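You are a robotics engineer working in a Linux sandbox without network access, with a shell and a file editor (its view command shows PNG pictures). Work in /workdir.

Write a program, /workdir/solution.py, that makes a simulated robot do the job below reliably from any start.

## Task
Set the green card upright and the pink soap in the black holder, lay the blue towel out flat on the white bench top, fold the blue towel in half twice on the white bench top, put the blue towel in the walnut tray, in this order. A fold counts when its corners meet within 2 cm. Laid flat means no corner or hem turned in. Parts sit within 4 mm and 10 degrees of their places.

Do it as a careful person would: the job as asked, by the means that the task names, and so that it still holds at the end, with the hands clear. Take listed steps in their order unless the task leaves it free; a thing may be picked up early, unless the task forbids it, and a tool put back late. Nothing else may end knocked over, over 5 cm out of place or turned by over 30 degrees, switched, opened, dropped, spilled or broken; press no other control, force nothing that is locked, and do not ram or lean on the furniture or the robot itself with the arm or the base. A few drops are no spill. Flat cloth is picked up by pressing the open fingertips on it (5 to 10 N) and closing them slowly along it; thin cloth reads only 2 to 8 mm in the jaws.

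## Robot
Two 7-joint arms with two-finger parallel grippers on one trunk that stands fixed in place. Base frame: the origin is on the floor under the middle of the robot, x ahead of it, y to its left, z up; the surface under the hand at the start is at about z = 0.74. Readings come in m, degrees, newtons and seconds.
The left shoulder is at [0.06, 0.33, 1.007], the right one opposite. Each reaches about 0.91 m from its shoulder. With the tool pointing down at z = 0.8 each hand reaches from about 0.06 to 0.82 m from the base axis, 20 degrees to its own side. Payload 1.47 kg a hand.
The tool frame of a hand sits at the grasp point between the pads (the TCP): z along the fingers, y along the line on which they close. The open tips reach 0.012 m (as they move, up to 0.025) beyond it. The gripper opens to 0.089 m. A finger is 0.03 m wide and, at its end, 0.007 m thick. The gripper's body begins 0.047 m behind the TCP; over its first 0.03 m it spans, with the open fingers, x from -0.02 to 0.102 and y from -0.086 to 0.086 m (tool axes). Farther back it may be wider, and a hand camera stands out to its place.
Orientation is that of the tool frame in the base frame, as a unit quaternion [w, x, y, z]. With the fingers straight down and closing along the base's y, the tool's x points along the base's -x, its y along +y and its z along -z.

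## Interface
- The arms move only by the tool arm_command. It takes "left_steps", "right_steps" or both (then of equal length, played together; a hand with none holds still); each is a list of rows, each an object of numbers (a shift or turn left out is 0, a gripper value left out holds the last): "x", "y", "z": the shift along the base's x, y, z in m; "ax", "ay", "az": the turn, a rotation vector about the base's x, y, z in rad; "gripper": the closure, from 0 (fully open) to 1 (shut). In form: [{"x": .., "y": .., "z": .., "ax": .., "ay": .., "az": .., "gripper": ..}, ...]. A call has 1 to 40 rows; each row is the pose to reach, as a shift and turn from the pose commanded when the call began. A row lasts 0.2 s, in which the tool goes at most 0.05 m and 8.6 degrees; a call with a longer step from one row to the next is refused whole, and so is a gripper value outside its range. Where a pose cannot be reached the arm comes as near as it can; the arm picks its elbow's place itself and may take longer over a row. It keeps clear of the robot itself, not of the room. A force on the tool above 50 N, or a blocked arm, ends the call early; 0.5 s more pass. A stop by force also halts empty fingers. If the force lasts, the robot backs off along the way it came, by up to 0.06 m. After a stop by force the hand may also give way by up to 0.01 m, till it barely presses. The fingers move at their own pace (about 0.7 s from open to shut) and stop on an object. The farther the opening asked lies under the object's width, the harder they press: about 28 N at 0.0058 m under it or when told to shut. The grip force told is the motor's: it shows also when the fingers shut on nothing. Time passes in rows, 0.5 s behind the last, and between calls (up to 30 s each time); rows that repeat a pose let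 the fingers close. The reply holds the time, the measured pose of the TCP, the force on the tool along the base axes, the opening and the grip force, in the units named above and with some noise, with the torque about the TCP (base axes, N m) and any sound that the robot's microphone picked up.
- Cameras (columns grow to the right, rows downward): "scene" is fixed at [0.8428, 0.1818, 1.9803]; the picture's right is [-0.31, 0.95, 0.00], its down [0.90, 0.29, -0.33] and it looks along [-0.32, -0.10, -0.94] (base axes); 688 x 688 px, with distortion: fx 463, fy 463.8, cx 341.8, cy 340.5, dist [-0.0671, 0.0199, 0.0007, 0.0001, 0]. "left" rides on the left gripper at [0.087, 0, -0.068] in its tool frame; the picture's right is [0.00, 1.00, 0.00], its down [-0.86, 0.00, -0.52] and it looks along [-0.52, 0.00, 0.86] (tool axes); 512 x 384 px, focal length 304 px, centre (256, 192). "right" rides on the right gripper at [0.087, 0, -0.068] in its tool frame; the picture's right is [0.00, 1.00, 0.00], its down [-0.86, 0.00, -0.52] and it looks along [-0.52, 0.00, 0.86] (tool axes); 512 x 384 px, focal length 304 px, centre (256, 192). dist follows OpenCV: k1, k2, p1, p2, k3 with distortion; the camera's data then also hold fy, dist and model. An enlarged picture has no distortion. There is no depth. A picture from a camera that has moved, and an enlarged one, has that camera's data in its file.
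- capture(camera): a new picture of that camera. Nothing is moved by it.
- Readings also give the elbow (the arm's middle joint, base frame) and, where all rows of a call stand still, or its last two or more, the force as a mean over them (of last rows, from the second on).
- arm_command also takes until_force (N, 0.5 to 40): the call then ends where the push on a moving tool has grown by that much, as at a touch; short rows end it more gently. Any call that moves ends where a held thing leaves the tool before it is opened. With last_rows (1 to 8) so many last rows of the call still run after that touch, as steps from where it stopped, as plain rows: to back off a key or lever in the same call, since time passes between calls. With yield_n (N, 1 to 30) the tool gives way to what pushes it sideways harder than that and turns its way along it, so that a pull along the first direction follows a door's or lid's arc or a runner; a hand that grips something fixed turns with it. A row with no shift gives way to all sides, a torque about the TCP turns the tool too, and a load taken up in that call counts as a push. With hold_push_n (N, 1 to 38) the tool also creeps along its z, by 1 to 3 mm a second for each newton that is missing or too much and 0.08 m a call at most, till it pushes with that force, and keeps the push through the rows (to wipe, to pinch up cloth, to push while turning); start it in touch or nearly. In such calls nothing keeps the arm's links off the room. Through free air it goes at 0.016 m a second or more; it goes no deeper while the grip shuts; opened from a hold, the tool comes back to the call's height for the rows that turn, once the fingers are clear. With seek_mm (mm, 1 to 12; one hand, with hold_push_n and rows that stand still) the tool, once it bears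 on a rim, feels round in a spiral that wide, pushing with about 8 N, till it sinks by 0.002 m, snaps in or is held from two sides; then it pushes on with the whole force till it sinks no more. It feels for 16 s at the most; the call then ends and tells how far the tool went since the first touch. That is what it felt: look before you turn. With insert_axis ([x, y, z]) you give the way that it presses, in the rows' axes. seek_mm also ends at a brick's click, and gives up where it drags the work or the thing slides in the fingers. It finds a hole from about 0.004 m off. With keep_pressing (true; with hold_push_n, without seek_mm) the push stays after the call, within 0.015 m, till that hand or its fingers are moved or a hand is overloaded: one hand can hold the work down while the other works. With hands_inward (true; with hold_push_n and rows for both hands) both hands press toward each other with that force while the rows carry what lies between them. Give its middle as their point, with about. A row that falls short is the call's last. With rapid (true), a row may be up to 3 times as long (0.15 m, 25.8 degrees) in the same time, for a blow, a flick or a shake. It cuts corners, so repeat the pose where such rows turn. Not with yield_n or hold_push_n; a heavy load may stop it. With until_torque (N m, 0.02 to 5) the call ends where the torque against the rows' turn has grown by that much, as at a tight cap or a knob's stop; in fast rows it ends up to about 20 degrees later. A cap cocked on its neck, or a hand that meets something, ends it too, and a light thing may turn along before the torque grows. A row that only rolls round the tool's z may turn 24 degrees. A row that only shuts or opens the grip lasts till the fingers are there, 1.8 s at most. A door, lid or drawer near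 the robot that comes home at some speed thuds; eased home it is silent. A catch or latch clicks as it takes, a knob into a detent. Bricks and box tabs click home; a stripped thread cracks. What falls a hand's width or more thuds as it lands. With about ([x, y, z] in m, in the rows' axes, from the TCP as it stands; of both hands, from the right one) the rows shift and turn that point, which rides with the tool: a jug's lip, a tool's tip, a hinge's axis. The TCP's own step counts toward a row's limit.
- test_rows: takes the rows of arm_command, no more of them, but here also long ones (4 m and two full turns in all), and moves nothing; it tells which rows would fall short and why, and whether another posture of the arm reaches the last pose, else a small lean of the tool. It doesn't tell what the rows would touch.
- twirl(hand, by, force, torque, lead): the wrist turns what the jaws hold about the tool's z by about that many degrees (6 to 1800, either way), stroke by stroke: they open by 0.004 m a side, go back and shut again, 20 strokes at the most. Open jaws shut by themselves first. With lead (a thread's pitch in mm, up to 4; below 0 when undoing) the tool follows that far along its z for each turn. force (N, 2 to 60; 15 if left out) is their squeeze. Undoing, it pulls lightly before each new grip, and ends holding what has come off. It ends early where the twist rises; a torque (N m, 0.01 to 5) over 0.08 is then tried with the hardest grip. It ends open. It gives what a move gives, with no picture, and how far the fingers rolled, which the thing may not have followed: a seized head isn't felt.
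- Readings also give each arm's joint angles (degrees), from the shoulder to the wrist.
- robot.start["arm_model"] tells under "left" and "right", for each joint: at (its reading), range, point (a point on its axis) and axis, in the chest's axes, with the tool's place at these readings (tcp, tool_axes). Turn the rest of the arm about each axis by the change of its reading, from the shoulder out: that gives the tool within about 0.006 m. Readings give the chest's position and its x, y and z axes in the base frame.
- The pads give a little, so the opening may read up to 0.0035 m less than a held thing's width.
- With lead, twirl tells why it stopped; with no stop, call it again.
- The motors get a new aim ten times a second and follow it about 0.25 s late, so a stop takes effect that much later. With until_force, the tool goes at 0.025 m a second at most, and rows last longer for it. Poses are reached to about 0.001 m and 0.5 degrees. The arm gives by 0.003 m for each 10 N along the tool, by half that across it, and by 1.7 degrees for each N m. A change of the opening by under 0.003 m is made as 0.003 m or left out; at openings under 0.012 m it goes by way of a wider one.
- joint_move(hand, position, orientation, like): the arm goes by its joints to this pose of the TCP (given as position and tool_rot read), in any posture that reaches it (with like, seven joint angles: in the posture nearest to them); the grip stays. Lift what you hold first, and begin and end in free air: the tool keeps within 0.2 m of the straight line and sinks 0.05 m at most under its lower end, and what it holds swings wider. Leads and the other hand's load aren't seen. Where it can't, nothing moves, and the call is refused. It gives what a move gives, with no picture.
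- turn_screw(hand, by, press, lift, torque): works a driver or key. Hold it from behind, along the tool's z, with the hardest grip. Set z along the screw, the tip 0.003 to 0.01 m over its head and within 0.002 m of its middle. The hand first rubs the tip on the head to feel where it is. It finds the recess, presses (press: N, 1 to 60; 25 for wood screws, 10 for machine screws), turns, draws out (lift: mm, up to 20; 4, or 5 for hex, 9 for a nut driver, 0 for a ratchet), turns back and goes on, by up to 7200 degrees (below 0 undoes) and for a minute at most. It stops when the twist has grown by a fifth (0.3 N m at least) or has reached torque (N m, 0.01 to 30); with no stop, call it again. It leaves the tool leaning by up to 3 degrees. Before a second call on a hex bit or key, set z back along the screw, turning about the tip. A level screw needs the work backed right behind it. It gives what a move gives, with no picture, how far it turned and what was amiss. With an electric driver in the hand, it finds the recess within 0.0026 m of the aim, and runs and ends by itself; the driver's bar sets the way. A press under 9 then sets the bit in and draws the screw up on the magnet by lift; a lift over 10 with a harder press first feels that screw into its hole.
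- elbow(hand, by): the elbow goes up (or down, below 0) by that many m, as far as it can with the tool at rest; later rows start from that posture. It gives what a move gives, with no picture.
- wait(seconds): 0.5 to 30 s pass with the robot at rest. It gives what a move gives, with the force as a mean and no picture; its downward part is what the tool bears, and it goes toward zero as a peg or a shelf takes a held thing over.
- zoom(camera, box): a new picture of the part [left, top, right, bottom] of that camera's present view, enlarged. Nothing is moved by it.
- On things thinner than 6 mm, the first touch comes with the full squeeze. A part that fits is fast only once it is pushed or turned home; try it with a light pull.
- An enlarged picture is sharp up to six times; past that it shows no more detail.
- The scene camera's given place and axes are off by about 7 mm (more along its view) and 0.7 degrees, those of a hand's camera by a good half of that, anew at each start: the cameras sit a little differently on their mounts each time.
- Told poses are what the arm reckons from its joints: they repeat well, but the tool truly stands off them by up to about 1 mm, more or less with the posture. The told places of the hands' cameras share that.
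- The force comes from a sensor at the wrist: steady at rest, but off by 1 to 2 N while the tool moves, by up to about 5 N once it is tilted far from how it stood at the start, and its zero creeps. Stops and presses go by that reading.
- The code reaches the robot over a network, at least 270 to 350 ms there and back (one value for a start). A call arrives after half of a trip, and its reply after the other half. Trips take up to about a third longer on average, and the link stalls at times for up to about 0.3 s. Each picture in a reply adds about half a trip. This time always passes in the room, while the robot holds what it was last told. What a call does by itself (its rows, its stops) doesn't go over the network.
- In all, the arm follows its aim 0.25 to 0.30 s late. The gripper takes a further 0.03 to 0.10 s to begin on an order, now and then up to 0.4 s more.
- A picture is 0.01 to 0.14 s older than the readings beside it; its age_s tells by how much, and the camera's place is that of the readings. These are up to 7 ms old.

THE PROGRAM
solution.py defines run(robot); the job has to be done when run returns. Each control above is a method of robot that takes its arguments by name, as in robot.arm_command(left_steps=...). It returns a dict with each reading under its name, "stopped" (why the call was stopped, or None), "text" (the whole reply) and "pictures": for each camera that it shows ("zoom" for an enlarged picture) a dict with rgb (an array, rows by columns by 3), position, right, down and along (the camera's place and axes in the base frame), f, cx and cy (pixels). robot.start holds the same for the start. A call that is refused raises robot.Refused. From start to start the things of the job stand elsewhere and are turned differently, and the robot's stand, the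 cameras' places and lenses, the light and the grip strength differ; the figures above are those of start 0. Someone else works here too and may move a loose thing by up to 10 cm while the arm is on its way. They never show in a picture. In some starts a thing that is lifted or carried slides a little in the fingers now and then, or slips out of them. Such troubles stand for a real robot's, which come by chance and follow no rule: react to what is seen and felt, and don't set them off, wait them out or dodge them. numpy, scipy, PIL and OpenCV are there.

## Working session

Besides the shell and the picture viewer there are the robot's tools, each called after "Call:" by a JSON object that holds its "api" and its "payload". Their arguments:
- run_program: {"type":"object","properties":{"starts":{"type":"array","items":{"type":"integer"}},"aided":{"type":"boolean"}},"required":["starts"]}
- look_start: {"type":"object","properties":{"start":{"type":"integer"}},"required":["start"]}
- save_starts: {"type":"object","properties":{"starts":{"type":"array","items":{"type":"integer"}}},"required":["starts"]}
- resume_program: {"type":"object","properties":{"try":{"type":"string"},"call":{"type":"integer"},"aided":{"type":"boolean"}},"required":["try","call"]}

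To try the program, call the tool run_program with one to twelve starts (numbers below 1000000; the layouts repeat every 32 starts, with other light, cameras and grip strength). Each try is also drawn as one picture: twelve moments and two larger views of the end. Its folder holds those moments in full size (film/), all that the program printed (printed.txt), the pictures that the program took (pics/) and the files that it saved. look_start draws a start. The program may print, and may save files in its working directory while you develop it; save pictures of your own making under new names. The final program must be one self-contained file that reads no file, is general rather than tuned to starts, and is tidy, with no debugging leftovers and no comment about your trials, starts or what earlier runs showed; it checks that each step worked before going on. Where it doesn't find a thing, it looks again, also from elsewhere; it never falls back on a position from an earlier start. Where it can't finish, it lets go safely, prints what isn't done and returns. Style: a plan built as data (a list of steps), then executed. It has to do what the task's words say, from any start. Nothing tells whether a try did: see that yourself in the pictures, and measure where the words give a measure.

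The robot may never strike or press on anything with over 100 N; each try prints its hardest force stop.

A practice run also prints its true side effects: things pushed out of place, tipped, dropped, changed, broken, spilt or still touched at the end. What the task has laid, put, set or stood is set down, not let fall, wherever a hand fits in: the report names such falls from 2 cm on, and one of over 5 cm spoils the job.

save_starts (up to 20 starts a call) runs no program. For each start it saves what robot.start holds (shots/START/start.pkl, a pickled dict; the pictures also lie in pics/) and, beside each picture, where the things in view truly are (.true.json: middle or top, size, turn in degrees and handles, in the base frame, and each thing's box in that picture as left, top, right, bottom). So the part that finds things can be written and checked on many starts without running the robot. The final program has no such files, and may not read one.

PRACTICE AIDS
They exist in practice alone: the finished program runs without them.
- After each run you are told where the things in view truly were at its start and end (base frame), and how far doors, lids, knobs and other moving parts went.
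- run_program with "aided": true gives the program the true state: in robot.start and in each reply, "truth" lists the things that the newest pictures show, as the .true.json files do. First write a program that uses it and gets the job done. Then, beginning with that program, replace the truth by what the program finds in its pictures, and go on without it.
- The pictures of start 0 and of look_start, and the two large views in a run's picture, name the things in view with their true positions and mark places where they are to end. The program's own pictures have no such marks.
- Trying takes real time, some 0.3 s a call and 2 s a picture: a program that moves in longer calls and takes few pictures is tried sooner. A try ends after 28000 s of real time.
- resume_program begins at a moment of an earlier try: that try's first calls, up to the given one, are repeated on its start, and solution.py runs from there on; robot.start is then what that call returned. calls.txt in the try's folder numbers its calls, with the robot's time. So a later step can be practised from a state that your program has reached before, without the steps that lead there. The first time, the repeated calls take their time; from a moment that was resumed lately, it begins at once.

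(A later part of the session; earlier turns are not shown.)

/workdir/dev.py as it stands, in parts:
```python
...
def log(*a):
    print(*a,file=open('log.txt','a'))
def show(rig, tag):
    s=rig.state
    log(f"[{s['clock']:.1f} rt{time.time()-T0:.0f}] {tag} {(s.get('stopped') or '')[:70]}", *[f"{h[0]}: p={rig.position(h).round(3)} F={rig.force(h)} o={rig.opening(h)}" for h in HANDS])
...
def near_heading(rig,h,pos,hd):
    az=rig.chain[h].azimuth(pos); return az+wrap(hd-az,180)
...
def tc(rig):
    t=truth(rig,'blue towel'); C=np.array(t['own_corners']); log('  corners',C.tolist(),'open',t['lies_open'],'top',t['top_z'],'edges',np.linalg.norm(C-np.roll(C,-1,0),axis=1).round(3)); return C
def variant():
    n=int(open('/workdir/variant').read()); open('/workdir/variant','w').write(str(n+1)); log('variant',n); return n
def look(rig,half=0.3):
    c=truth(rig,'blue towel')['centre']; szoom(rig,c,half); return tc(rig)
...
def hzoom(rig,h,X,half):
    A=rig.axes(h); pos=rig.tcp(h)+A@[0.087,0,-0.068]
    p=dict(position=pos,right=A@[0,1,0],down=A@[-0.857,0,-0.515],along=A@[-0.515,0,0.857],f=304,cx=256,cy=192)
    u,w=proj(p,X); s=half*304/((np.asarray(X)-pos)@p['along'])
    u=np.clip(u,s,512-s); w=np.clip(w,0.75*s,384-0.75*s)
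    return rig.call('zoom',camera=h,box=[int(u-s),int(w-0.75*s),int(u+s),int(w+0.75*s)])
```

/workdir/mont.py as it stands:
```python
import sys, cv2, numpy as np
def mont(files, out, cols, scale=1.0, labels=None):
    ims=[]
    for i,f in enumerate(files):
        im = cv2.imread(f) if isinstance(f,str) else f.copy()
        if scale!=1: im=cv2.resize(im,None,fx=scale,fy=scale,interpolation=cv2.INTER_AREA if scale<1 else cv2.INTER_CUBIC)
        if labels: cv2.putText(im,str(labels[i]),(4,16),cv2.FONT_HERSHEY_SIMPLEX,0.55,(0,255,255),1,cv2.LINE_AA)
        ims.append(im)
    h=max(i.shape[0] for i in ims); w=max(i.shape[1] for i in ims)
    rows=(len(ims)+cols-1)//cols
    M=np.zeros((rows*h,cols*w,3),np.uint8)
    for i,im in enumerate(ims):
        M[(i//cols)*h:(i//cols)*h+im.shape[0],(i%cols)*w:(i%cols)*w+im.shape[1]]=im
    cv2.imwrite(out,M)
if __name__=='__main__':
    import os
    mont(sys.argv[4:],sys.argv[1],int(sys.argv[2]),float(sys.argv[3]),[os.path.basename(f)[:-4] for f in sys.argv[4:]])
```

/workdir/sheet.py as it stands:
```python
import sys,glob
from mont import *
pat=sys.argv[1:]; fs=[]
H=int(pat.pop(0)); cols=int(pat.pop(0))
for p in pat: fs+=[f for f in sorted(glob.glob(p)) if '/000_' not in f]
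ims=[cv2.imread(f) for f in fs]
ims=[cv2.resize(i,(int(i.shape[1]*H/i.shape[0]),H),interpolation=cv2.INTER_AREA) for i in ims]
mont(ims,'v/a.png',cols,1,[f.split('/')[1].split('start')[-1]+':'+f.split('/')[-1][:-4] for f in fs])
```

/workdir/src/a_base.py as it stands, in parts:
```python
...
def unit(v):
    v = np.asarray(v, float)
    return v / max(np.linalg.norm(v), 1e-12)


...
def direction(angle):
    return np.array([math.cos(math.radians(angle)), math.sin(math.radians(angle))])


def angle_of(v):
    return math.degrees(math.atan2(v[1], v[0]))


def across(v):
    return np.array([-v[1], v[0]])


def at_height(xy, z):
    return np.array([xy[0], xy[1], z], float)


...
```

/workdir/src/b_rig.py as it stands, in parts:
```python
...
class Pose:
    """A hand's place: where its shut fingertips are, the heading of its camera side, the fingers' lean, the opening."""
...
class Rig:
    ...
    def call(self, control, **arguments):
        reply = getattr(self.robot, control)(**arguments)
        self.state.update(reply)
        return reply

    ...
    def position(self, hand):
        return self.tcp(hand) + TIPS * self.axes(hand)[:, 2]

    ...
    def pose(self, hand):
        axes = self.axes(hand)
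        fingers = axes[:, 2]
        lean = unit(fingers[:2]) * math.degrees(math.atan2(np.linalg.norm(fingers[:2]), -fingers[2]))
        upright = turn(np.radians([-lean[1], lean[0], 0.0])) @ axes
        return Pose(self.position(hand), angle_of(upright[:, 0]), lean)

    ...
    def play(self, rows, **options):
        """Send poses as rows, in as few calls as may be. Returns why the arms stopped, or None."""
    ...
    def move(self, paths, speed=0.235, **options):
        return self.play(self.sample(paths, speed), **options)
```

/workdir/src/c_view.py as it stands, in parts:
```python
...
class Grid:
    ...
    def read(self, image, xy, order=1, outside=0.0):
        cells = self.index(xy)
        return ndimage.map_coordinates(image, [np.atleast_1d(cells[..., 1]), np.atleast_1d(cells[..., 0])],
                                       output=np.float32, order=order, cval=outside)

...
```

```bash
cd /workdir && cat runs/021*/log.txt; tail -3 runs/021*/calls.txt | cut -c1-150; python3 sheet.py 500 2 'runs/021*/pics/*zoom.png'
```

```text
  corners [[0.721, -0.227, 0.743], [0.73, 0.067, 0.743], [0.718, 0.069, 0.749], [0.714, -0.222, 0.756]] open 0.51 top 0.76 edges [0.294 0.014 0.291 0.016]
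[93.8 rt18] pinched  l: p=[0.536 0.018 0.747] F=[ 0.6 -1.6  4.9] o=0.0092 r: p=[ 0.527 -0.174  0.746] F=[0.1 1.  6.8] o=0.0088
[97.1 rt29] dragged  l: p=[0.299 0.08  0.753] F=[ 0.1 -4.5 -0.1] o=0.0088 r: p=[ 0.289 -0.115  0.755] F=[0.  4.1 0.1] o=0.0088
  corners [[0.465, -0.168, 0.743], [0.48, 0.124, 0.743], [0.467, 0.126, 0.749], [0.457, -0.163, 0.756]] open 0.5 top 0.76 edges [0.292 0.014 0.289 0.016]
42 103.2 s capture
43 103.7 s zoom
44 104.2 s capture
```

View /workdir/v/a.png

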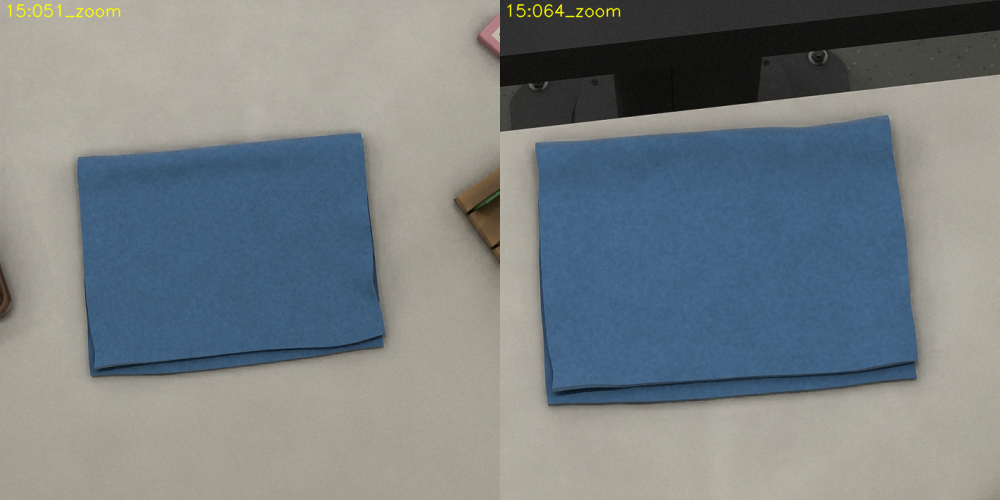

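```bash
cd /workdir && cat > solution.py <<'EOF'
exec(open('/workdir/dev.py').read())
def run(robot):
    rig=Rig(robot); rig.call('capture',camera='scene'); C=tc(rig)[:,:2]
    v=variant()
    F,op,tilt,gap=[(10,0.05,0,-0.004),(10,0.05,14,0.008),(22,0.05,0,-0.004)][v]
    c=(C[0]+C[3])/2; d=np.array([-1.0,0]); X=at_height(c+d*0.025,0.755)
    p=at_height(c+np.array([0,0.014])+d*(op/2-gap),0.757); h='left'
    P=Pose(p,90,d*tilt)
    rig.move({'right':[Pose([0.40,-0.33,0.9],-90,(0,0),opening=0.089),Pose([0.44,-0.27,0.775],-90,(0,42),opening=0.089)],h:[P.but(z=0.85,opening=op),P]}); show(rig,'above')
    P=rig.pose(h)
    rig.play({h:[P]*4},hold_push_n=F,keep_pressing=True); show(rig,'pressed'); hzoom(rig,'right',X,0.06)
    for s in (0.66,0.33,0):
        Q=rig.pose(h)
        rig.play({h:[Q,Q.but(opening=op*s),Q]},hold_push_n=F,keep_pressing=True); show(rig,'closing'); hzoom(rig,'right',X,0.06)
    rig.move({h:[rig.pose(h).but(shift=(-0.01,0,0.025))]}); show(rig,'lift'); hzoom(rig,'right',X,0.06); tc(rig)
EOF
echo 0 > variant
```

```text
(no output)
```

Call:
{"api": "resume_program", "payload": {"try": "021_start15", "call": 44, "aided": true}}

```text
start 15: the program ran to its end; ended at 121 s after 12 calls; force stops 0; side effects: gt towel is still touched; picture: runs/022_start15/film.png
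truly, at the start (base frame, m): black holder middle [0.345, 0.397, 0.755], turned 141.0 degrees; green card middle [0.589, 0.218, 0.783], turned -63.0 degrees; pink soap middle [0.436, 0.248, 0.749], turned -141.0 degrees; blue towel middle [0.459, -0.059, 0.758], its own corners [[0.389, -0.075, 0.743], [0.501, -0.161, 0.743], [0.582, 0.084, 0.744], [0.327, -0.037, 0.751]], 34% lying open; white bench top top [0.579, -0.05, 0.74], turned -90.0 degrees; tray top [0.525, -0.443, 0.745], turned -76.0 degrees; cream card middle [0.626, 0.237, 0.783], turned -63.0 degrees; oak card rack middle [0.626, 0.237, 0.751], turned -63.0 degrees; red card middle [0.664, 0.256, 0.783], turned -63.0 degrees
truly, at the end (base frame, m): black holder middle [0.345, 0.397, 0.755], turned 141.0 degrees; green card middle [0.589, 0.218, 0.783], turned -63.0 degrees; pink soap middle [0.436, 0.248, 0.749], turned -141.0 degrees; blue towel middle [0.369, -0.022, 0.748], its own corners [[0.433, -0.168, 0.743], [0.483, 0.118, 0.743], [0.47, 0.12, 0.749], [0.426, -0.162, 0.763]], 47% lying open; white bench top top [0.579, -0.05, 0.74], turned -90.0 degrees; tray top [0.525, -0.443, 0.745], turned -76.0 degrees; walnut tray middle [0.525, -0.443, 0.752], turned -76.0 degrees; cream card middle [0.626, 0.237, 0.783], turned -63.0 degrees; oak card rack middle [0.626, 0.237, 0.751], turned -63.0 degrees
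```

```bash
cd /workdir && cat runs/022*/log.txt; ls runs/022*/pics | head -30
```

```text
  corners [[0.465, -0.168, 0.743], [0.48, 0.124, 0.743], [0.467, 0.126, 0.749], [0.457, -0.163, 0.756]] open 0.5 top 0.76 edges [0.292 0.014 0.289 0.016]
variant 0
[109.8 rt56] above  l: p=[ 0.432 -0.152  0.758] F=[ 0.2 -0.2  0.3] o=0.0504 r: p=[ 0.441 -0.27   0.775] F=[-0.4 -0.1  0. ] o=0.0883
[111.5 rt60] pressed  l: p=[ 0.433 -0.153  0.745] F=[-0.7  1.2  5.6] o=0.0508 r: p=[ 0.441 -0.27   0.775] F=[-0.5 -0.1  0. ] o=0.0883
[113.9 rt67] closing  l: p=[ 0.434 -0.155  0.746] F=[-1.1  0.1  9.9] o=0.034 r: p=[ 0.441 -0.269  0.775] F=[-0.3  0.   0.1] o=0.0883
[116.3 rt76] closing  l: p=[ 0.433 -0.154  0.747] F=[-1.5 -0.1  9.5] o=0.0168 r: p=[ 0.441 -0.27   0.775] F=[-0.3  0.   0. ] o=0.0883
[118.7 rt84] closing  l: p=[ 0.434 -0.154  0.746] F=[-1.   1.2 10.7] o=0.0084 r: p=[ 0.441 -0.269  0.775] F=[-0.5 -0.1 -0.1] o=0.0883
[120.5 rt89] lift  l: p=[ 0.423 -0.152  0.764] F=[-0.2 -0.4 -0.2] o=0.008 r: p=[ 0.441 -0.27   0.774] F=[-0.4  0.2  0.1] o=0.0883
  corners [[0.433, -0.168, 0.743], [0.483, 0.118, 0.743], [0.47, 0.12, 0.749], [0.426, -0.162, 0.763]] open 0.47 top 0.782 edges [0.29  0.014 0.286 0.022]
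066_scene.json
066_scene.png
067_scene.json
067_scene.png
071_zoom.json
071_zoom.png
073_zoom.json
073_zoom.png
075_zoom.json
075_zoom.png
078_zoom.json
078_zoom.png
080_zoom.json
080_zoom.png
```

Call:
{"api": "resume_program", "payload": {"try": "021_start15", "call": 44, "aided": true}}

```text
start 15: the program ran to its end; ended at 122 s after 12 calls; force stops 0; side effects: gt towel is still touched; picture: runs/023_start15/film.png
truly, at the start (base frame, m): black holder middle [0.345, 0.397, 0.755], turned 141.0 degrees; green card middle [0.589, 0.218, 0.783], turned -63.0 degrees; pink soap middle [0.436, 0.248, 0.749], turned -141.0 degrees; blue towel middle [0.459, -0.059, 0.758], its own corners [[0.389, -0.075, 0.743], [0.501, -0.161, 0.743], [0.582, 0.084, 0.744], [0.327, -0.037, 0.751]], 34% lying open; white bench top top [0.579, -0.05, 0.74], turned -90.0 degrees; tray top [0.525, -0.443, 0.745], turned -76.0 degrees; cream card middle [0.626, 0.237, 0.783], turned -63.0 degrees; oak card rack middle [0.626, 0.237, 0.751], turned -63.0 degrees; red card middle [0.664, 0.256, 0.783], turned -63.0 degrees
truly, at the end (base frame, m): black holder middle [0.345, 0.397, 0.755], turned 141.0 degrees; green card middle [0.589, 0.218, 0.783], turned -63.0 degrees; pink soap middle [0.436, 0.248, 0.749], turned -141.0 degrees; blue towel middle [0.367, -0.018, 0.749], its own corners [[0.431, -0.167, 0.761], [0.483, 0.121, 0.743], [0.469, 0.123, 0.749], [0.437, -0.16, 0.796]], 47% lying open; white bench top top [0.579, -0.05, 0.74], turned -90.0 degrees; tray top [0.525, -0.443, 0.745], turned -76.0 degrees; walnut tray middle [0.525, -0.443, 0.752], turned -76.0 degrees; cream card middle [0.626, 0.237, 0.783], turned -63.0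 degrees; oak card rack middle [0.626, 0.237, 0.751], turned -63.0 degrees
```

Call:
{"api": "resume_program", "payload": {"try": "021_start15", "call": 44, "aided": true}}

```text
start 15: the program ran to its end; ended at 122 s after 12 calls; force stops 0; side effects: gt towel is still touched; picture: runs/024_start15/film.png
truly, at the start (base frame, m): black holder middle [0.345, 0.397, 0.755], turned 141.0 degrees; green card middle [0.589, 0.218, 0.783], turned -63.0 degrees; pink soap middle [0.436, 0.248, 0.749], turned -141.0 degrees; blue towel middle [0.459, -0.059, 0.758], its own corners [[0.389, -0.075, 0.743], [0.501, -0.161, 0.743], [0.582, 0.084, 0.744], [0.327, -0.037, 0.751]], 34% lying open; white bench top top [0.579, -0.05, 0.74], turned -90.0 degrees; tray top [0.525, -0.443, 0.745], turned -76.0 degrees; cream card middle [0.626, 0.237, 0.783], turned -63.0 degrees; oak card rack middle [0.626, 0.237, 0.751], turned -63.0 degrees; red card middle [0.664, 0.256, 0.783], turned -63.0 degrees
truly, at the end (base frame, m): black holder middle [0.345, 0.397, 0.755], turned 141.0 degrees; green card middle [0.589, 0.218, 0.783], turned -63.0 degrees; pink soap middle [0.436, 0.248, 0.749], turned -141.0 degrees; blue towel middle [0.37, -0.023, 0.748], its own corners [[0.441, -0.166, 0.743], [0.483, 0.12, 0.743], [0.47, 0.121, 0.749], [0.425, -0.162, 0.765]], 47% lying open; white bench top top [0.579, -0.05, 0.74], turned -90.0 degrees; tray top [0.525, -0.443, 0.745], turned -76.0 degrees; walnut tray middle [0.525, -0.443, 0.752], turned -76.0 degrees; cream card middle [0.626, 0.237, 0.783], turned -63.0 degrees; oak card rack middle [0.626, 0.237, 0.751], turned -63.0 degrees
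```

```bash
cd /workdir && cat runs/02[34]*/log.txt | cut -c1-110; python3 sheet.py 270 5 'runs/022*/pics/*zoom.png' 'runs/023*/pics/*zoom.png' 'runs/024*/pics/*zoom.png'
```

```text
  corners [[0.465, -0.168, 0.743], [0.48, 0.124, 0.743], [0.467, 0.126, 0.749], [0.457, -0.163, 0.756]] open 0
variant 1
[109.9 rt6] above  l: p=[ 0.445 -0.152  0.757] F=[ 0.3 -0.2 -0.4] o=0.0504 r: p=[ 0.441 -0.27   0.774] F=[-0.5
[111.7 rt8] pressed  l: p=[ 0.442 -0.153  0.744] F=[ 0.8 -0.5  3.9] o=0.0512 r: p=[ 0.44  -0.27   0.775] F=[-0
[114.3 rt17] closing  l: p=[ 0.438 -0.155  0.741] F=[-1.6 -0.3 11.9] o=0.034 r: p=[ 0.44  -0.27   0.775] F=[-0
[116.6 rt25] closing  l: p=[ 0.438 -0.156  0.743] F=[-3.3 -0.9 12. ] o=0.0164 r: p=[ 0.44  -0.27   0.775] F=[-
[119.1 rt35] closing  l: p=[ 0.439 -0.155  0.743] F=[-1.1 -0.8 10.1] o=0.0076 r: p=[ 0.44  -0.27   0.775] F=[-
[120.9 rt43] lift  l: p=[ 0.429 -0.152  0.761] F=[0.2 0.1 0.3] o=0.0069 r: p=[ 0.441 -0.27   0.775] F=[-0.3  0
  corners [[0.431, -0.167, 0.761], [0.483, 0.121, 0.743], [0.469, 0.123, 0.749], [0.437, -0.16, 0.796]] open 0
  corners [[0.465, -0.168, 0.743], [0.48, 0.124, 0.743], [0.467, 0.126, 0.749], [0.457, -0.163, 0.756]] open 0
variant 2
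[109.8 rt8] above  l: p=[ 0.433 -0.152  0.757] F=[ 0.1 -0.1  0.1] o=0.0504 r: p=[ 0.441 -0.27   0.775] F=[-0.3
[112.0 rt13] pressed  l: p=[ 0.432 -0.155  0.742] F=[-2.7  1.1 11.8] o=0.0512 r: p=[ 0.44  -0.27   0.775] F=[-
[114.7 rt23] closing  l: p=[ 0.438 -0.157  0.74 ] F=[-0.3  2.1 23.1] o=0.0368 r: p=[ 0.44  -0.27   0.775] F=[-
[117.3 rt35] closing  l: p=[ 0.435 -0.158  0.744] F=[-2.1  0.8 23.1] o=0.0204 r: p=[ 0.44  -0.27   0.775] F=[-
[119.7 rt47] closing  l: p=[ 0.437 -0.158  0.746] F=[ 0.2 -0.8 21.5] o=0.0084 r: p=[ 0.44  -0.27   0.775] F=[-
[121.3 rt54] lift  l: p=[ 0.422 -0.151  0.753] F=[ 0.5 -0.2  0.5] o=0.0076 r: p=[ 0.44  -0.27   0.775] F=[-0.6
  corners [[0.441, -0.166, 0.743], [0.483, 0.12, 0.743], [0.47, 0.121, 0.749], [0.425, -0.162, 0.765]] open 0.
```

View /workdir/v/a.png

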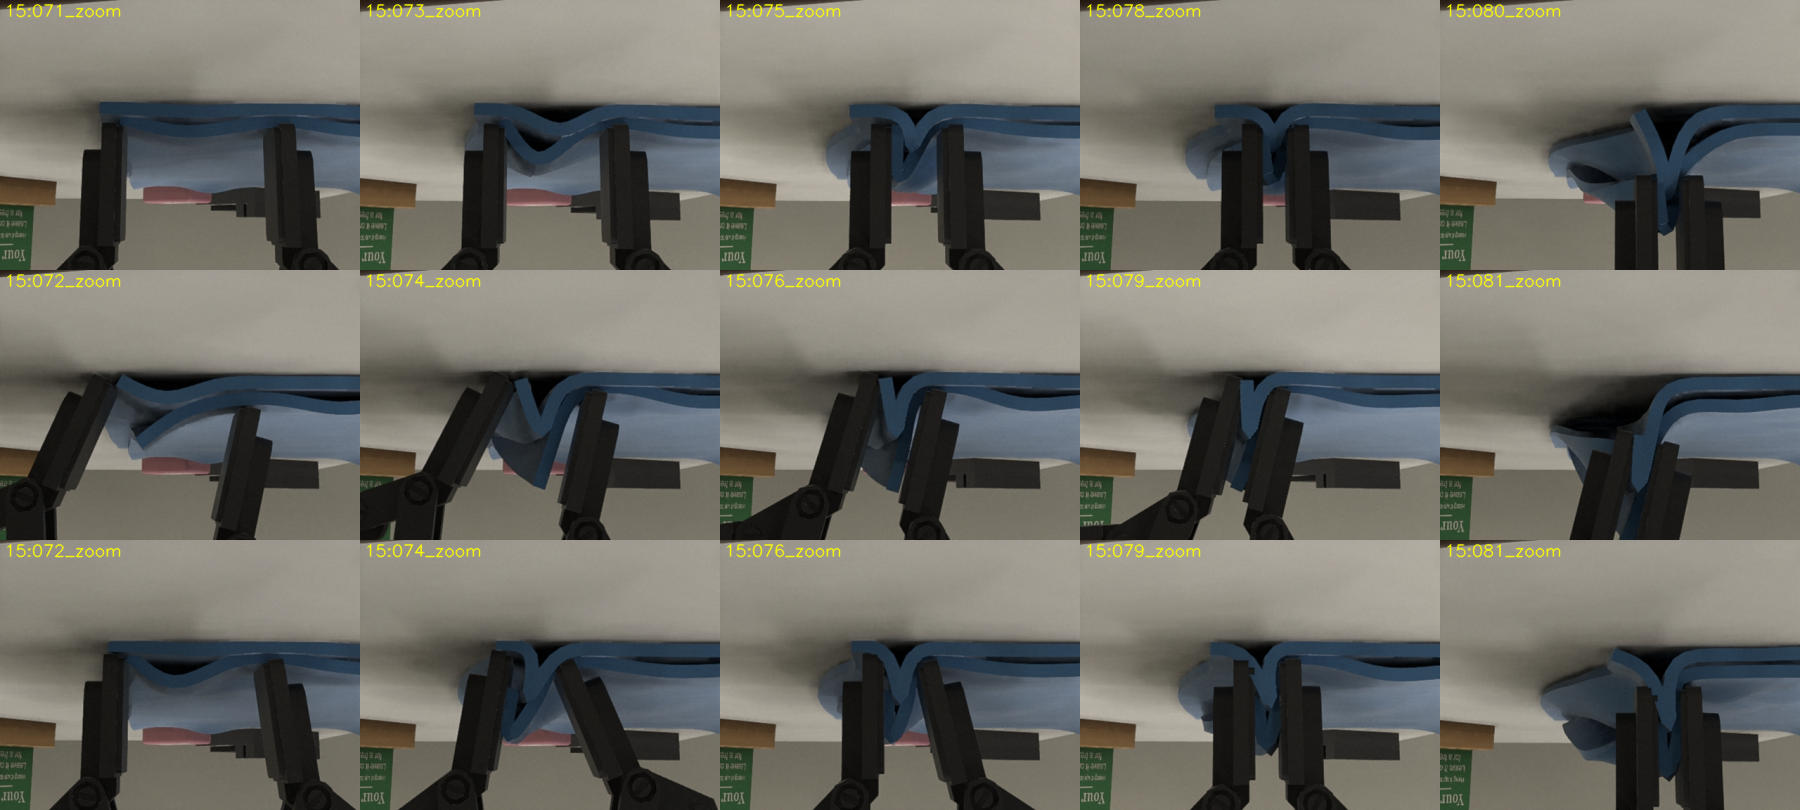

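```bash
cd /workdir && cat > lay.py <<'EOF'
import json,glob,numpy as np,cv2
def layout(s):
    T={}
    for f in sorted(glob.glob(f'/workdir/shots/{s}/pics/000_*.true.json')):
        for t in json.load(open(f))['things']: T.setdefault(t['name'],t)
    return T
def rect(c,size,yaw):
    a=np.radians(yaw); R=np.array([[np.cos(a),-np.sin(a)],[np.sin(a),np.cos(a)]])
    return np.array(c[:2])+(np.array([[1,1],[1,-1],[-1,-1],[-1,1]])*np.array(size[:2])/2)@R.T
if __name__=='__main__':
    ims=[]
    S=190
    for s in range(32):
        T=layout(s); im=np.full((int(1.2*S),int(1.6*S),3),255,np.uint8)
        b=T['white bench top']; y0=b['top'][1]
        P=lambda p: np.round(np.stack([(0.8+y0-np.asarray(p)[...,1])*S,(1.17-np.asarray(p)[...,0])*S],-1)).astype(np.int32)
        cv2.fillPoly(im,[P(rect(b['top'],b['size'],b['yaw']))],(225,225,225))
        for n,t in T.items():
            if n in('white bench top',): continue
            if n=='blue towel': cv2.polylines(im,[P(np.array(t['corners']))],True,(255,120,0),1); continue
            if 'size' not in t: continue
            c=t.get('centre',t.get('top')); 
            cv2.fillPoly(im,[P(rect(c,t['size'],t['yaw']))],{'tray':(30,60,120),'walnut tray':(30,60,120),'black holder':(0,0,0),'pink soap':(200,150,255)}.get(n,(0,150,200)))
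        for sy,col in((0.33,(0,160,0)),(-0.33,(0,0,255))):
            for r in (0.72,0.85): cv2.circle(im,tuple(P([0.06,sy]).tolist()),int(r*S),col,1,cv2.LINE_AA)
            cv2.circle(im,tuple(P([0.06,sy]).tolist()),4,col,-1)
        cv2.putText(im,f"{s} {b['top'][0]:.2f} {y0:.2f}",(2,12),0,0.45,(0,0,0),1)
        cv2.rectangle(im,(0,0),(im.shape[1]-1,im.shape[0]-1),(0,0,0),1)
        ims.append(im)
    ims+=[ims[0]*0]*4
    cv2.imwrite('v/a.png',np.vstack([np.hstack(ims[i:i+6]) for i in range(0,36,6)]))
EOF
python3 lay.py
```

```text
(no output)
```

View /workdir/v/a.png

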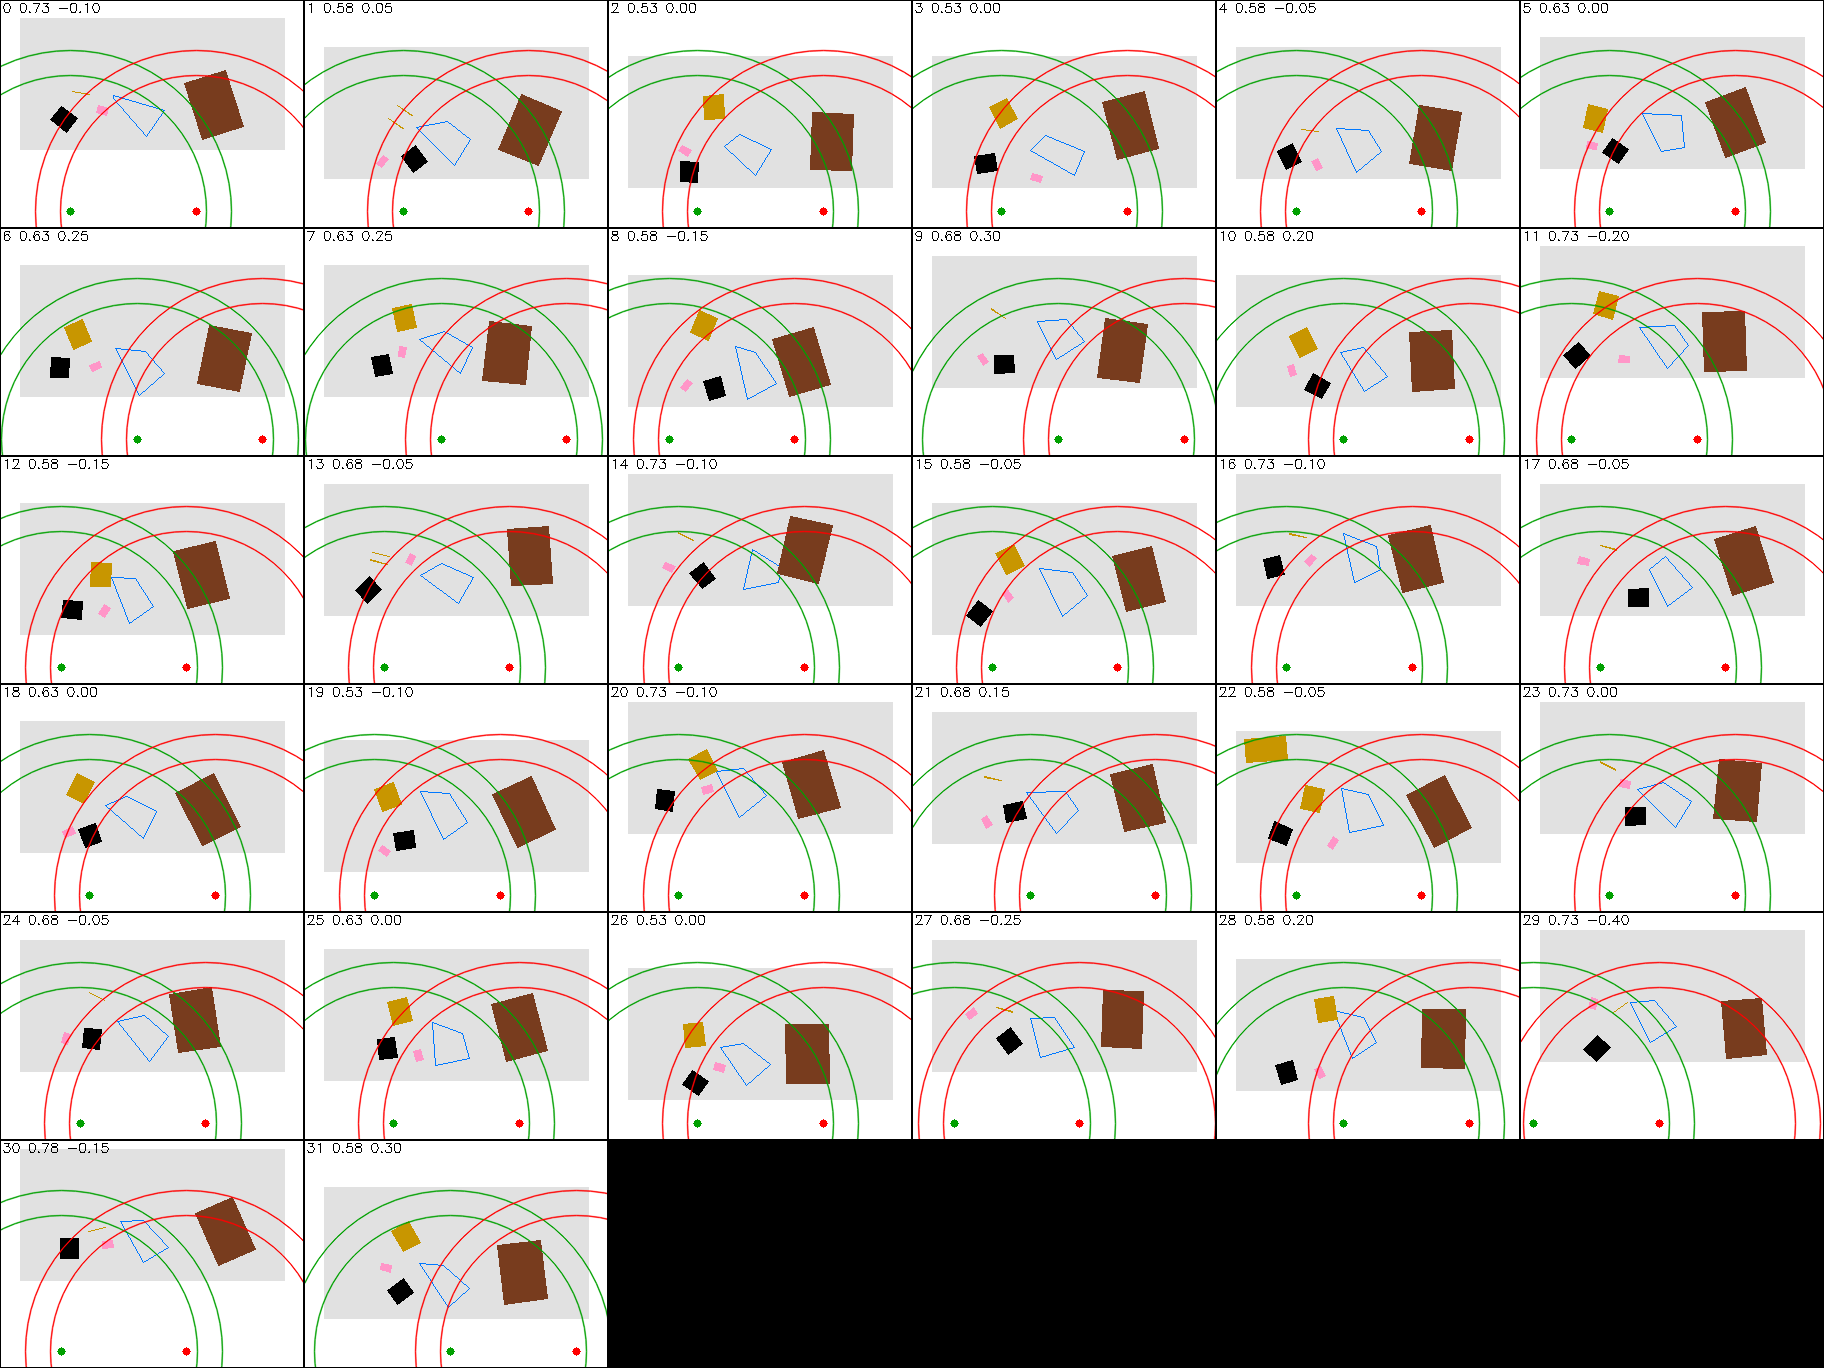

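```bash
cd /workdir && cat >> dev.py <<'EOF'

def spread(C):
    return np.linalg.norm(C[:,None,:2]-C[None,:,:2],axis=2).max().round(4)
def press_close(rig,P,F,op):
    Q={h:rig.pose(h) for h in P}
    rig.play({h:[q]*5+[q.but(opening=op*s) for s in (0.75,0.5,0.25,0)] for h,q in Q.items()},hold_push_n=F); show(rig,'pinched')
def arc(a,b,z0,z1,peak,n=8):
    L=np.linalg.norm(b-a); ts=np.linspace(0,np.pi,n+1)[1:]
    return [at_height(a+(b-a)*(0.5*(1-np.cos(t))/2+0.5*t/np.pi),z0+(z1-z0)*t/np.pi+peak*L*np.sin(t)) for t in ts], ts/np.pi
EOF
cat > solution.py <<'EOF'
exec(open('/workdir/dev.py').read())
def run(robot):
    rig=Rig(robot); rig.call('capture',camera='scene'); C=tc(rig)[:,:2]
    v=variant()
    F,op,tilt,gap,short,zend,peak,endlean=[(8,0.05,14,0.008,0.04,0.775,0.35,0)][v]
    d=unit(C[0]-C[1]); e=-across(d) # toward crease
    src={'left':C[1]+e*0.022,'right':C[1]+e*0.195}; W=np.linalg.norm(C[0]-C[1])
    P={h:Pose(at_height(s+d*(op/2-gap),0.757),angle_of(e)+(180 if h=='left' else 0),d*tilt) for h,s in src.items()}
    rig.move({'left':[Pose([0.5,0.25,0.9],0,opening=op)],'right':[Pose([0.27,-0.1,0.9],180,opening=op)]})
    rig.move({h:[p.but(z=0.85),p] for h,p in P.items()}); show(rig,'above'); log(rig.state['text'][:200])
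    press_close(rig,P,F,op)
    way={}
    for h,p in P.items():
        pts,ts=arc(rig.position(h)[:2],src[h]+d*(W-short),0.745,zend,peak)
        way[h]=[p.but(position=q,lean=d*(tilt*(1-t)+endlean*t)) for q,t in zip(pts,ts)]
    rig.move(way,speed=0.15); show(rig,'over'); log(rig.state['text'][:200]); look(rig,0.2)
    rig.move({h:[rig.pose(h).but(opening=0.04),rig.pose(h).but(z=0.88)] for h in P},speed=0.2); show(rig,'released')
    rig.move({'left':[Pose([0.4,0.3,0.95],0)],'right':[Pose([0.27,-0.42,0.95],135)]})
    log('spread',spread(look(rig,0.15)))
EOF
echo 0 > variant
```

```text
(no output)
```

Call:
{"api": "resume_program", "payload": {"try": "021_start15", "call": 44, "aided": true}}

```text
start 15: the program ran to its end; ended at 136 s after 10 calls; force stops 0; side effects: none; picture: runs/025_start15/film.png
truly, at the start (base frame, m): black holder middle [0.345, 0.397, 0.755], turned 141.0 degrees; green card middle [0.589, 0.218, 0.783], turned -63.0 degrees; pink soap middle [0.436, 0.248, 0.749], turned -141.0 degrees; blue towel middle [0.459, -0.059, 0.758], its own corners [[0.389, -0.075, 0.743], [0.501, -0.161, 0.743], [0.582, 0.084, 0.744], [0.327, -0.037, 0.751]], 34% lying open; white bench top top [0.579, -0.05, 0.74], turned -90.0 degrees; tray top [0.525, -0.443, 0.745], turned -76.0 degrees; cream card middle [0.626, 0.237, 0.783], turned -63.0 degrees; oak card rack middle [0.626, 0.237, 0.751], turned -63.0 degrees; red card middle [0.664, 0.256, 0.783], turned -63.0 degrees
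truly, at the end (base frame, m): black holder middle [0.345, 0.397, 0.755], turned 141.0 degrees; green card middle [0.589, 0.218, 0.783], turned -63.0 degrees; pink soap middle [0.436, 0.248, 0.749], turned -141.0 degrees; blue towel middle [0.359, -0.096, 0.753], its own corners [[0.466, -0.161, 0.743], [0.462, -0.167, 0.763], [0.45, -0.189, 0.747], [0.459, -0.155, 0.748]], 28% lying open; white bench top top [0.579, -0.05, 0.74], turned -90.0 degrees; tray top [0.525, -0.443, 0.745], turned -76.0 degrees; cream card middle [0.626, 0.237, 0.783], turned -63.0 degrees; oak card rack middle [0.626, 0.237, 0.751], turned -63.0 degrees; red card middle [0.664, 0.256, 0.783], turned -63.0 degrees; walnut tray middle [0.525, -0.443, 0.752], turned -76.0 degrees
```

```bash
cd /workdir && cat runs/025*/log.txt; python3 sheet.py 500 3 'runs/025*/pics/*zoom.png'
```

```text
  corners [[0.465, -0.168, 0.743], [0.48, 0.124, 0.743], [0.467, 0.126, 0.749], [0.457, -0.163, 0.756]] open 0.5 top 0.76 edges [0.292 0.014 0.289 0.016]
variant 0
[116.9 rt18] above  l: p=[0.457 0.109 0.757] F=[ 0.  -0.1  0.3] o=0.0504 r: p=[0.285 0.117 0.757] F=[-0.3  0.2  0.3] o=0.05
clock: 116.9
left_position: [0.4574, 0.1149, 0.7814]
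left_tool_rot: [0.122, 0.992, -0.026, -0.002]
left_ft_force: [0.0, -0.1, 0.3]
left_ft_torque: [0.01, 0.0, 0.0]
left_opening: 0.0504
left_finger_for
[126.0 rt63] pinched  l: p=[0.458 0.102 0.745] F=[-1.1 -2.   8.7] o=0.0069 r: p=[0.286 0.113 0.744] F=[ 0.7 -2.2  8.6] o=0.0069
[130.1 rt86] over  l: p=[ 0.444 -0.124  0.771] F=[-1.8  0.2 -0.2] o=0.0064 r: p=[ 0.271 -0.119  0.772] F=[ 1.8 -0.3  1. ] o=0.0064
clock: 130.1
left_position: [0.444, -0.1243, 0.7959]
left_tool_rot: [-0.001, 1.0, -0.024, -0.003]
left_ft_force: [-1.8, 0.2, -0.2]
left_ft_torque: [-0.03, 0.05, 0.03]
left_opening: 0.0064
left_finger_
  corners [[0.466, -0.161, 0.743], [0.463, -0.121, 0.768], [0.451, -0.123, 0.777], [0.459, -0.155, 0.749]] open 0.24 top 0.798 edges [0.047 0.015 0.043 0.011]
[132.7 rt99] released  l: p=[ 0.444 -0.124  0.881] F=[ 0.2 -0.1  0.1] o=0.0405 r: p=[ 0.27  -0.119  0.879] F=[-0.1  0.2  0.1] o=0.0405
  corners [[0.466, -0.161, 0.743], [0.462, -0.167, 0.763], [0.45, -0.189, 0.747], [0.459, -0.155, 0.748]] open 0.28 top 0.778 edges [0.021 0.03  0.035 0.01 ]
spread 0.0352
```

View /workdir/v/a.png

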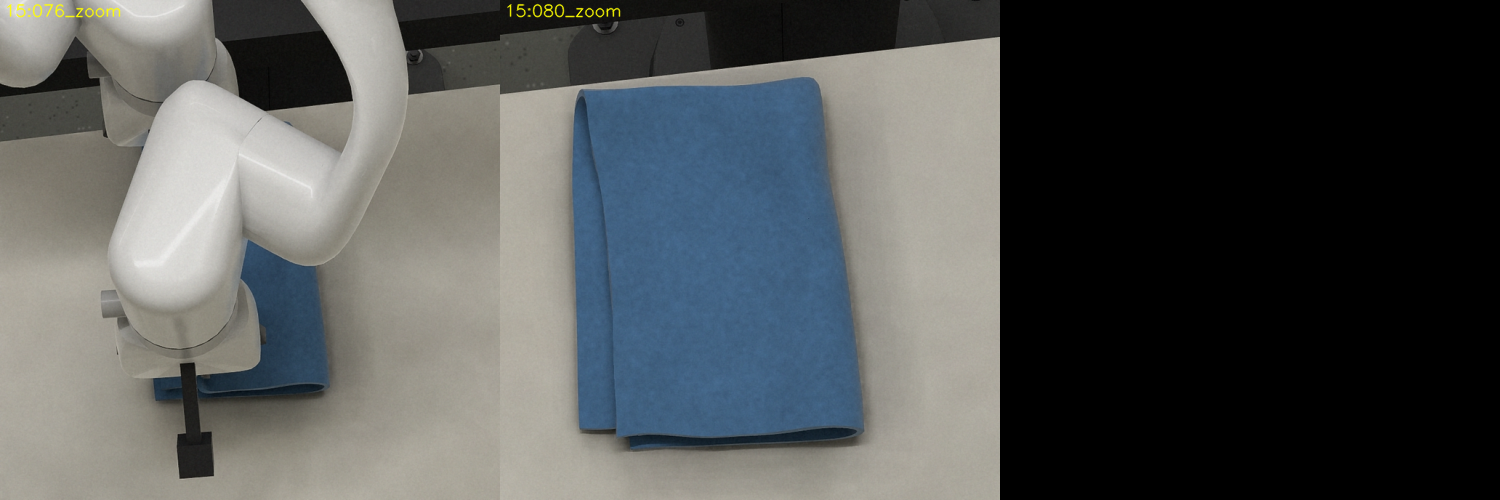

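```bash
cd /workdir && cat > solution.py <<'EOF'
exec(open('/workdir/dev.py').read())
def run(robot):
    rig=Rig(robot); rig.call('capture',camera='scene'); C=tc(rig)[:,:2]
    v=variant(); h='right'
    ctr=np.array([0.357,-0.098]); TC=np.array([0.525,-0.443]); rot=14+2
    R=lambda a: np.array([[np.cos(np.radians(a)),-np.sin(np.radians(a))],[np.sin(np.radians(a)),np.cos(np.radians(a))]])
    if v==0: edge,d,op,tilt,gap,L=np.array([0.357,-0.026]),direction(-92),0.065,14,0.005,0.145
    if v==1: edge,d,op,tilt,gap,L=np.array([0.247,-0.09]),direction(-2),0.065,14,0.005,0.22
    if v==2: edge,d,op,tilt,gap,L=ctr-direction(-92)*0.035,direction(-92),0.07,0,0.0,0.0
    p=at_height(edge+d*(op/2-gap),0.765); P=Pose(p,near_heading(rig,h,p,angle_of(d)+90),d*tilt)
    rig.move({h:[P.but(z=0.85,opening=op),P]}); press_close(rig,{h:P},10,op)
    g=rig.position(h)[:2]; dst=TC+R(rot)@(g-ctr); d2=R(rot)@d; hd=P.heading+rot
    rig.move({h:[P.but(z=0.79+max(L,0.06),lean=(0,0))]},speed=0.15); show(rig,'lifted'); look(rig,0.2)
    if L:
        top=dst+d2*(L-0.03+0.01)
        rig.move({h:[Pose(at_height(top,0.79+L),hd)]},speed=0.15)
        H=L-0.03
        rig.move({h:[Pose(at_height(top,0.75+H),hd)]+[Pose(at_height(top-d2*(H+0.01)*s,0.762+(H-0.012)*(1-s)),hd,d2*tilt*s) for s in (0.25,0.5,0.75,1)]},speed=0.12)
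    else:
        rig.move({h:[Pose(at_height(dst,0.85),hd),Pose(at_height(dst,0.765),hd)]},speed=0.12)
    show(rig,'down'); look(rig,0.2)
    rig.move({h:[rig.pose(h).but(opening=0.03),rig.pose(h).but(opening=0.05),rig.pose(h).but(z=0.88)]},speed=0.2); show(rig,'released')
    rig.move({'right':[Pose([0.25,-0.62,0.95],hd)]})
    log('spread',spread(look(rig,0.18)))
EOF
echo 0 > variant
```

```text
(no output)
```

Call:
{"api": "resume_program", "payload": {"try": "025_start15", "call": 54, "aided": true}}

```text
start 15: the program ran to its end; ended at 164 s after 12 calls; force stops 0; side effects: none; picture: runs/026_start15/film.png
truly, at the start (base frame, m): black holder middle [0.345, 0.397, 0.755], turned 141.0 degrees; green card middle [0.589, 0.218, 0.783], turned -63.0 degrees; pink soap middle [0.436, 0.248, 0.749], turned -141.0 degrees; blue towel middle [0.459, -0.059, 0.758], its own corners [[0.389, -0.075, 0.743], [0.501, -0.161, 0.743], [0.582, 0.084, 0.744], [0.327, -0.037, 0.751]], 34% lying open; white bench top top [0.579, -0.05, 0.74], turned -90.0 degrees; tray top [0.525, -0.443, 0.745], turned -76.0 degrees; cream card middle [0.626, 0.237, 0.783], turned -63.0 degrees; oak card rack middle [0.626, 0.237, 0.751], turned -63.0 degrees; red card middle [0.664, 0.256, 0.783], turned -63.0 degrees
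truly, at the end (base frame, m): black holder middle [0.345, 0.397, 0.755], turned 141.0 degrees; green card middle [0.589, 0.218, 0.783], turned -63.0 degrees; pink soap middle [0.436, 0.248, 0.749], turned -141.0 degrees; blue towel middle [0.525, -0.429, 0.76], its own corners [[0.627, -0.474, 0.748], [0.641, -0.472, 0.768], [0.63, -0.496, 0.763], [0.628, -0.478, 0.753]], 26% lying open; white bench top top [0.579, -0.05, 0.74], turned -90.0 degrees; tray top [0.525, -0.443, 0.745], turned -76.0 degrees; cream card middle [0.626, 0.237, 0.783], turned -63.0 degrees; oak card rack middle [0.626, 0.237, 0.751], turned -63.0 degrees; red card middle [0.664, 0.256, 0.783], turned -63.0 degrees; walnut tray middle [0.525, -0.443, 0.752], turned -76.0 degrees
```

Call:
{"api": "resume_program", "payload": {"try": "025_start15", "call": 54, "aided": true}}

```text
start 15: the program ran to its end; ended at 163 s after 12 calls; force stops 0; side effects: none; picture: runs/027_start15/film.png
truly, at the start (base frame, m): black holder middle [0.345, 0.397, 0.755], turned 141.0 degrees; green card middle [0.589, 0.218, 0.783], turned -63.0 degrees; pink soap middle [0.436, 0.248, 0.749], turned -141.0 degrees; blue towel middle [0.459, -0.059, 0.758], its own corners [[0.389, -0.075, 0.743], [0.501, -0.161, 0.743], [0.582, 0.084, 0.744], [0.327, -0.037, 0.751]], 34% lying open; white bench top top [0.579, -0.05, 0.74], turned -90.0 degrees; tray top [0.525, -0.443, 0.745], turned -76.0 degrees; cream card middle [0.626, 0.237, 0.783], turned -63.0 degrees; oak card rack middle [0.626, 0.237, 0.751], turned -63.0 degrees; red card middle [0.664, 0.256, 0.783], turned -63.0 degrees
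truly, at the end (base frame, m): black holder middle [0.345, 0.397, 0.755], turned 141.0 degrees; green card middle [0.589, 0.218, 0.783], turned -63.0 degrees; pink soap middle [0.436, 0.248, 0.749], turned -141.0 degrees; blue towel middle [0.517, -0.44, 0.758], its own corners [[0.636, -0.462, 0.748], [0.637, -0.484, 0.766], [0.629, -0.511, 0.748], [0.627, -0.476, 0.752]], 28% lying open; white bench top top [0.579, -0.05, 0.74], turned -90.0 degrees; tray top [0.525, -0.443, 0.745], turned -76.0 degrees; cream card middle [0.626, 0.237, 0.783], turned -63.0 degrees; oak card rack middle [0.626, 0.237, 0.751], turned -63.0 degrees; red card middle [0.664, 0.256, 0.783], turned -63.0 degrees; walnut tray middle [0.525, -0.443, 0.752], turned -76.0 degrees
```

Call:
{"api": "resume_program", "payload": {"try": "025_start15", "call": 54, "aided": true}}

```text
start 15: the program ran to its end; ended at 162 s after 11 calls; force stops 0; side effects: none; picture: runs/028_start15/film.png
truly, at the start (base frame, m): black holder middle [0.345, 0.397, 0.755], turned 141.0 degrees; green card middle [0.589, 0.218, 0.783], turned -63.0 degrees; pink soap middle [0.436, 0.248, 0.749], turned -141.0 degrees; blue towel middle [0.459, -0.059, 0.758], its own corners [[0.389, -0.075, 0.743], [0.501, -0.161, 0.743], [0.582, 0.084, 0.744], [0.327, -0.037, 0.751]], 34% lying open; white bench top top [0.579, -0.05, 0.74], turned -90.0 degrees; tray top [0.525, -0.443, 0.745], turned -76.0 degrees; cream card middle [0.626, 0.237, 0.783], turned -63.0 degrees; oak card rack middle [0.626, 0.237, 0.751], turned -63.0 degrees; red card middle [0.664, 0.256, 0.783], turned -63.0 degrees
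truly, at the end (base frame, m): black holder middle [0.345, 0.397, 0.755], turned 141.0 degrees; green card middle [0.589, 0.218, 0.783], turned -63.0 degrees; pink soap middle [0.436, 0.248, 0.749], turned -141.0 degrees; blue towel middle [0.53, -0.442, 0.766], its own corners [[0.615, -0.46, 0.748], [0.647, -0.477, 0.764], [0.636, -0.493, 0.748], [0.627, -0.452, 0.75]], 22% lying open; white bench top top [0.579, -0.05, 0.74], turned -90.0 degrees; tray top [0.525, -0.443, 0.745], turned -76.0 degrees; cream card middle [0.626, 0.237, 0.783], turned -63.0 degrees; oak card rack middle [0.626, 0.237, 0.751], turned -63.0 degrees; red card middle [0.664, 0.256, 0.783], turned -63.0 degrees; walnut tray middle [0.525, -0.443, 0.752], turned -76.0 degrees
```

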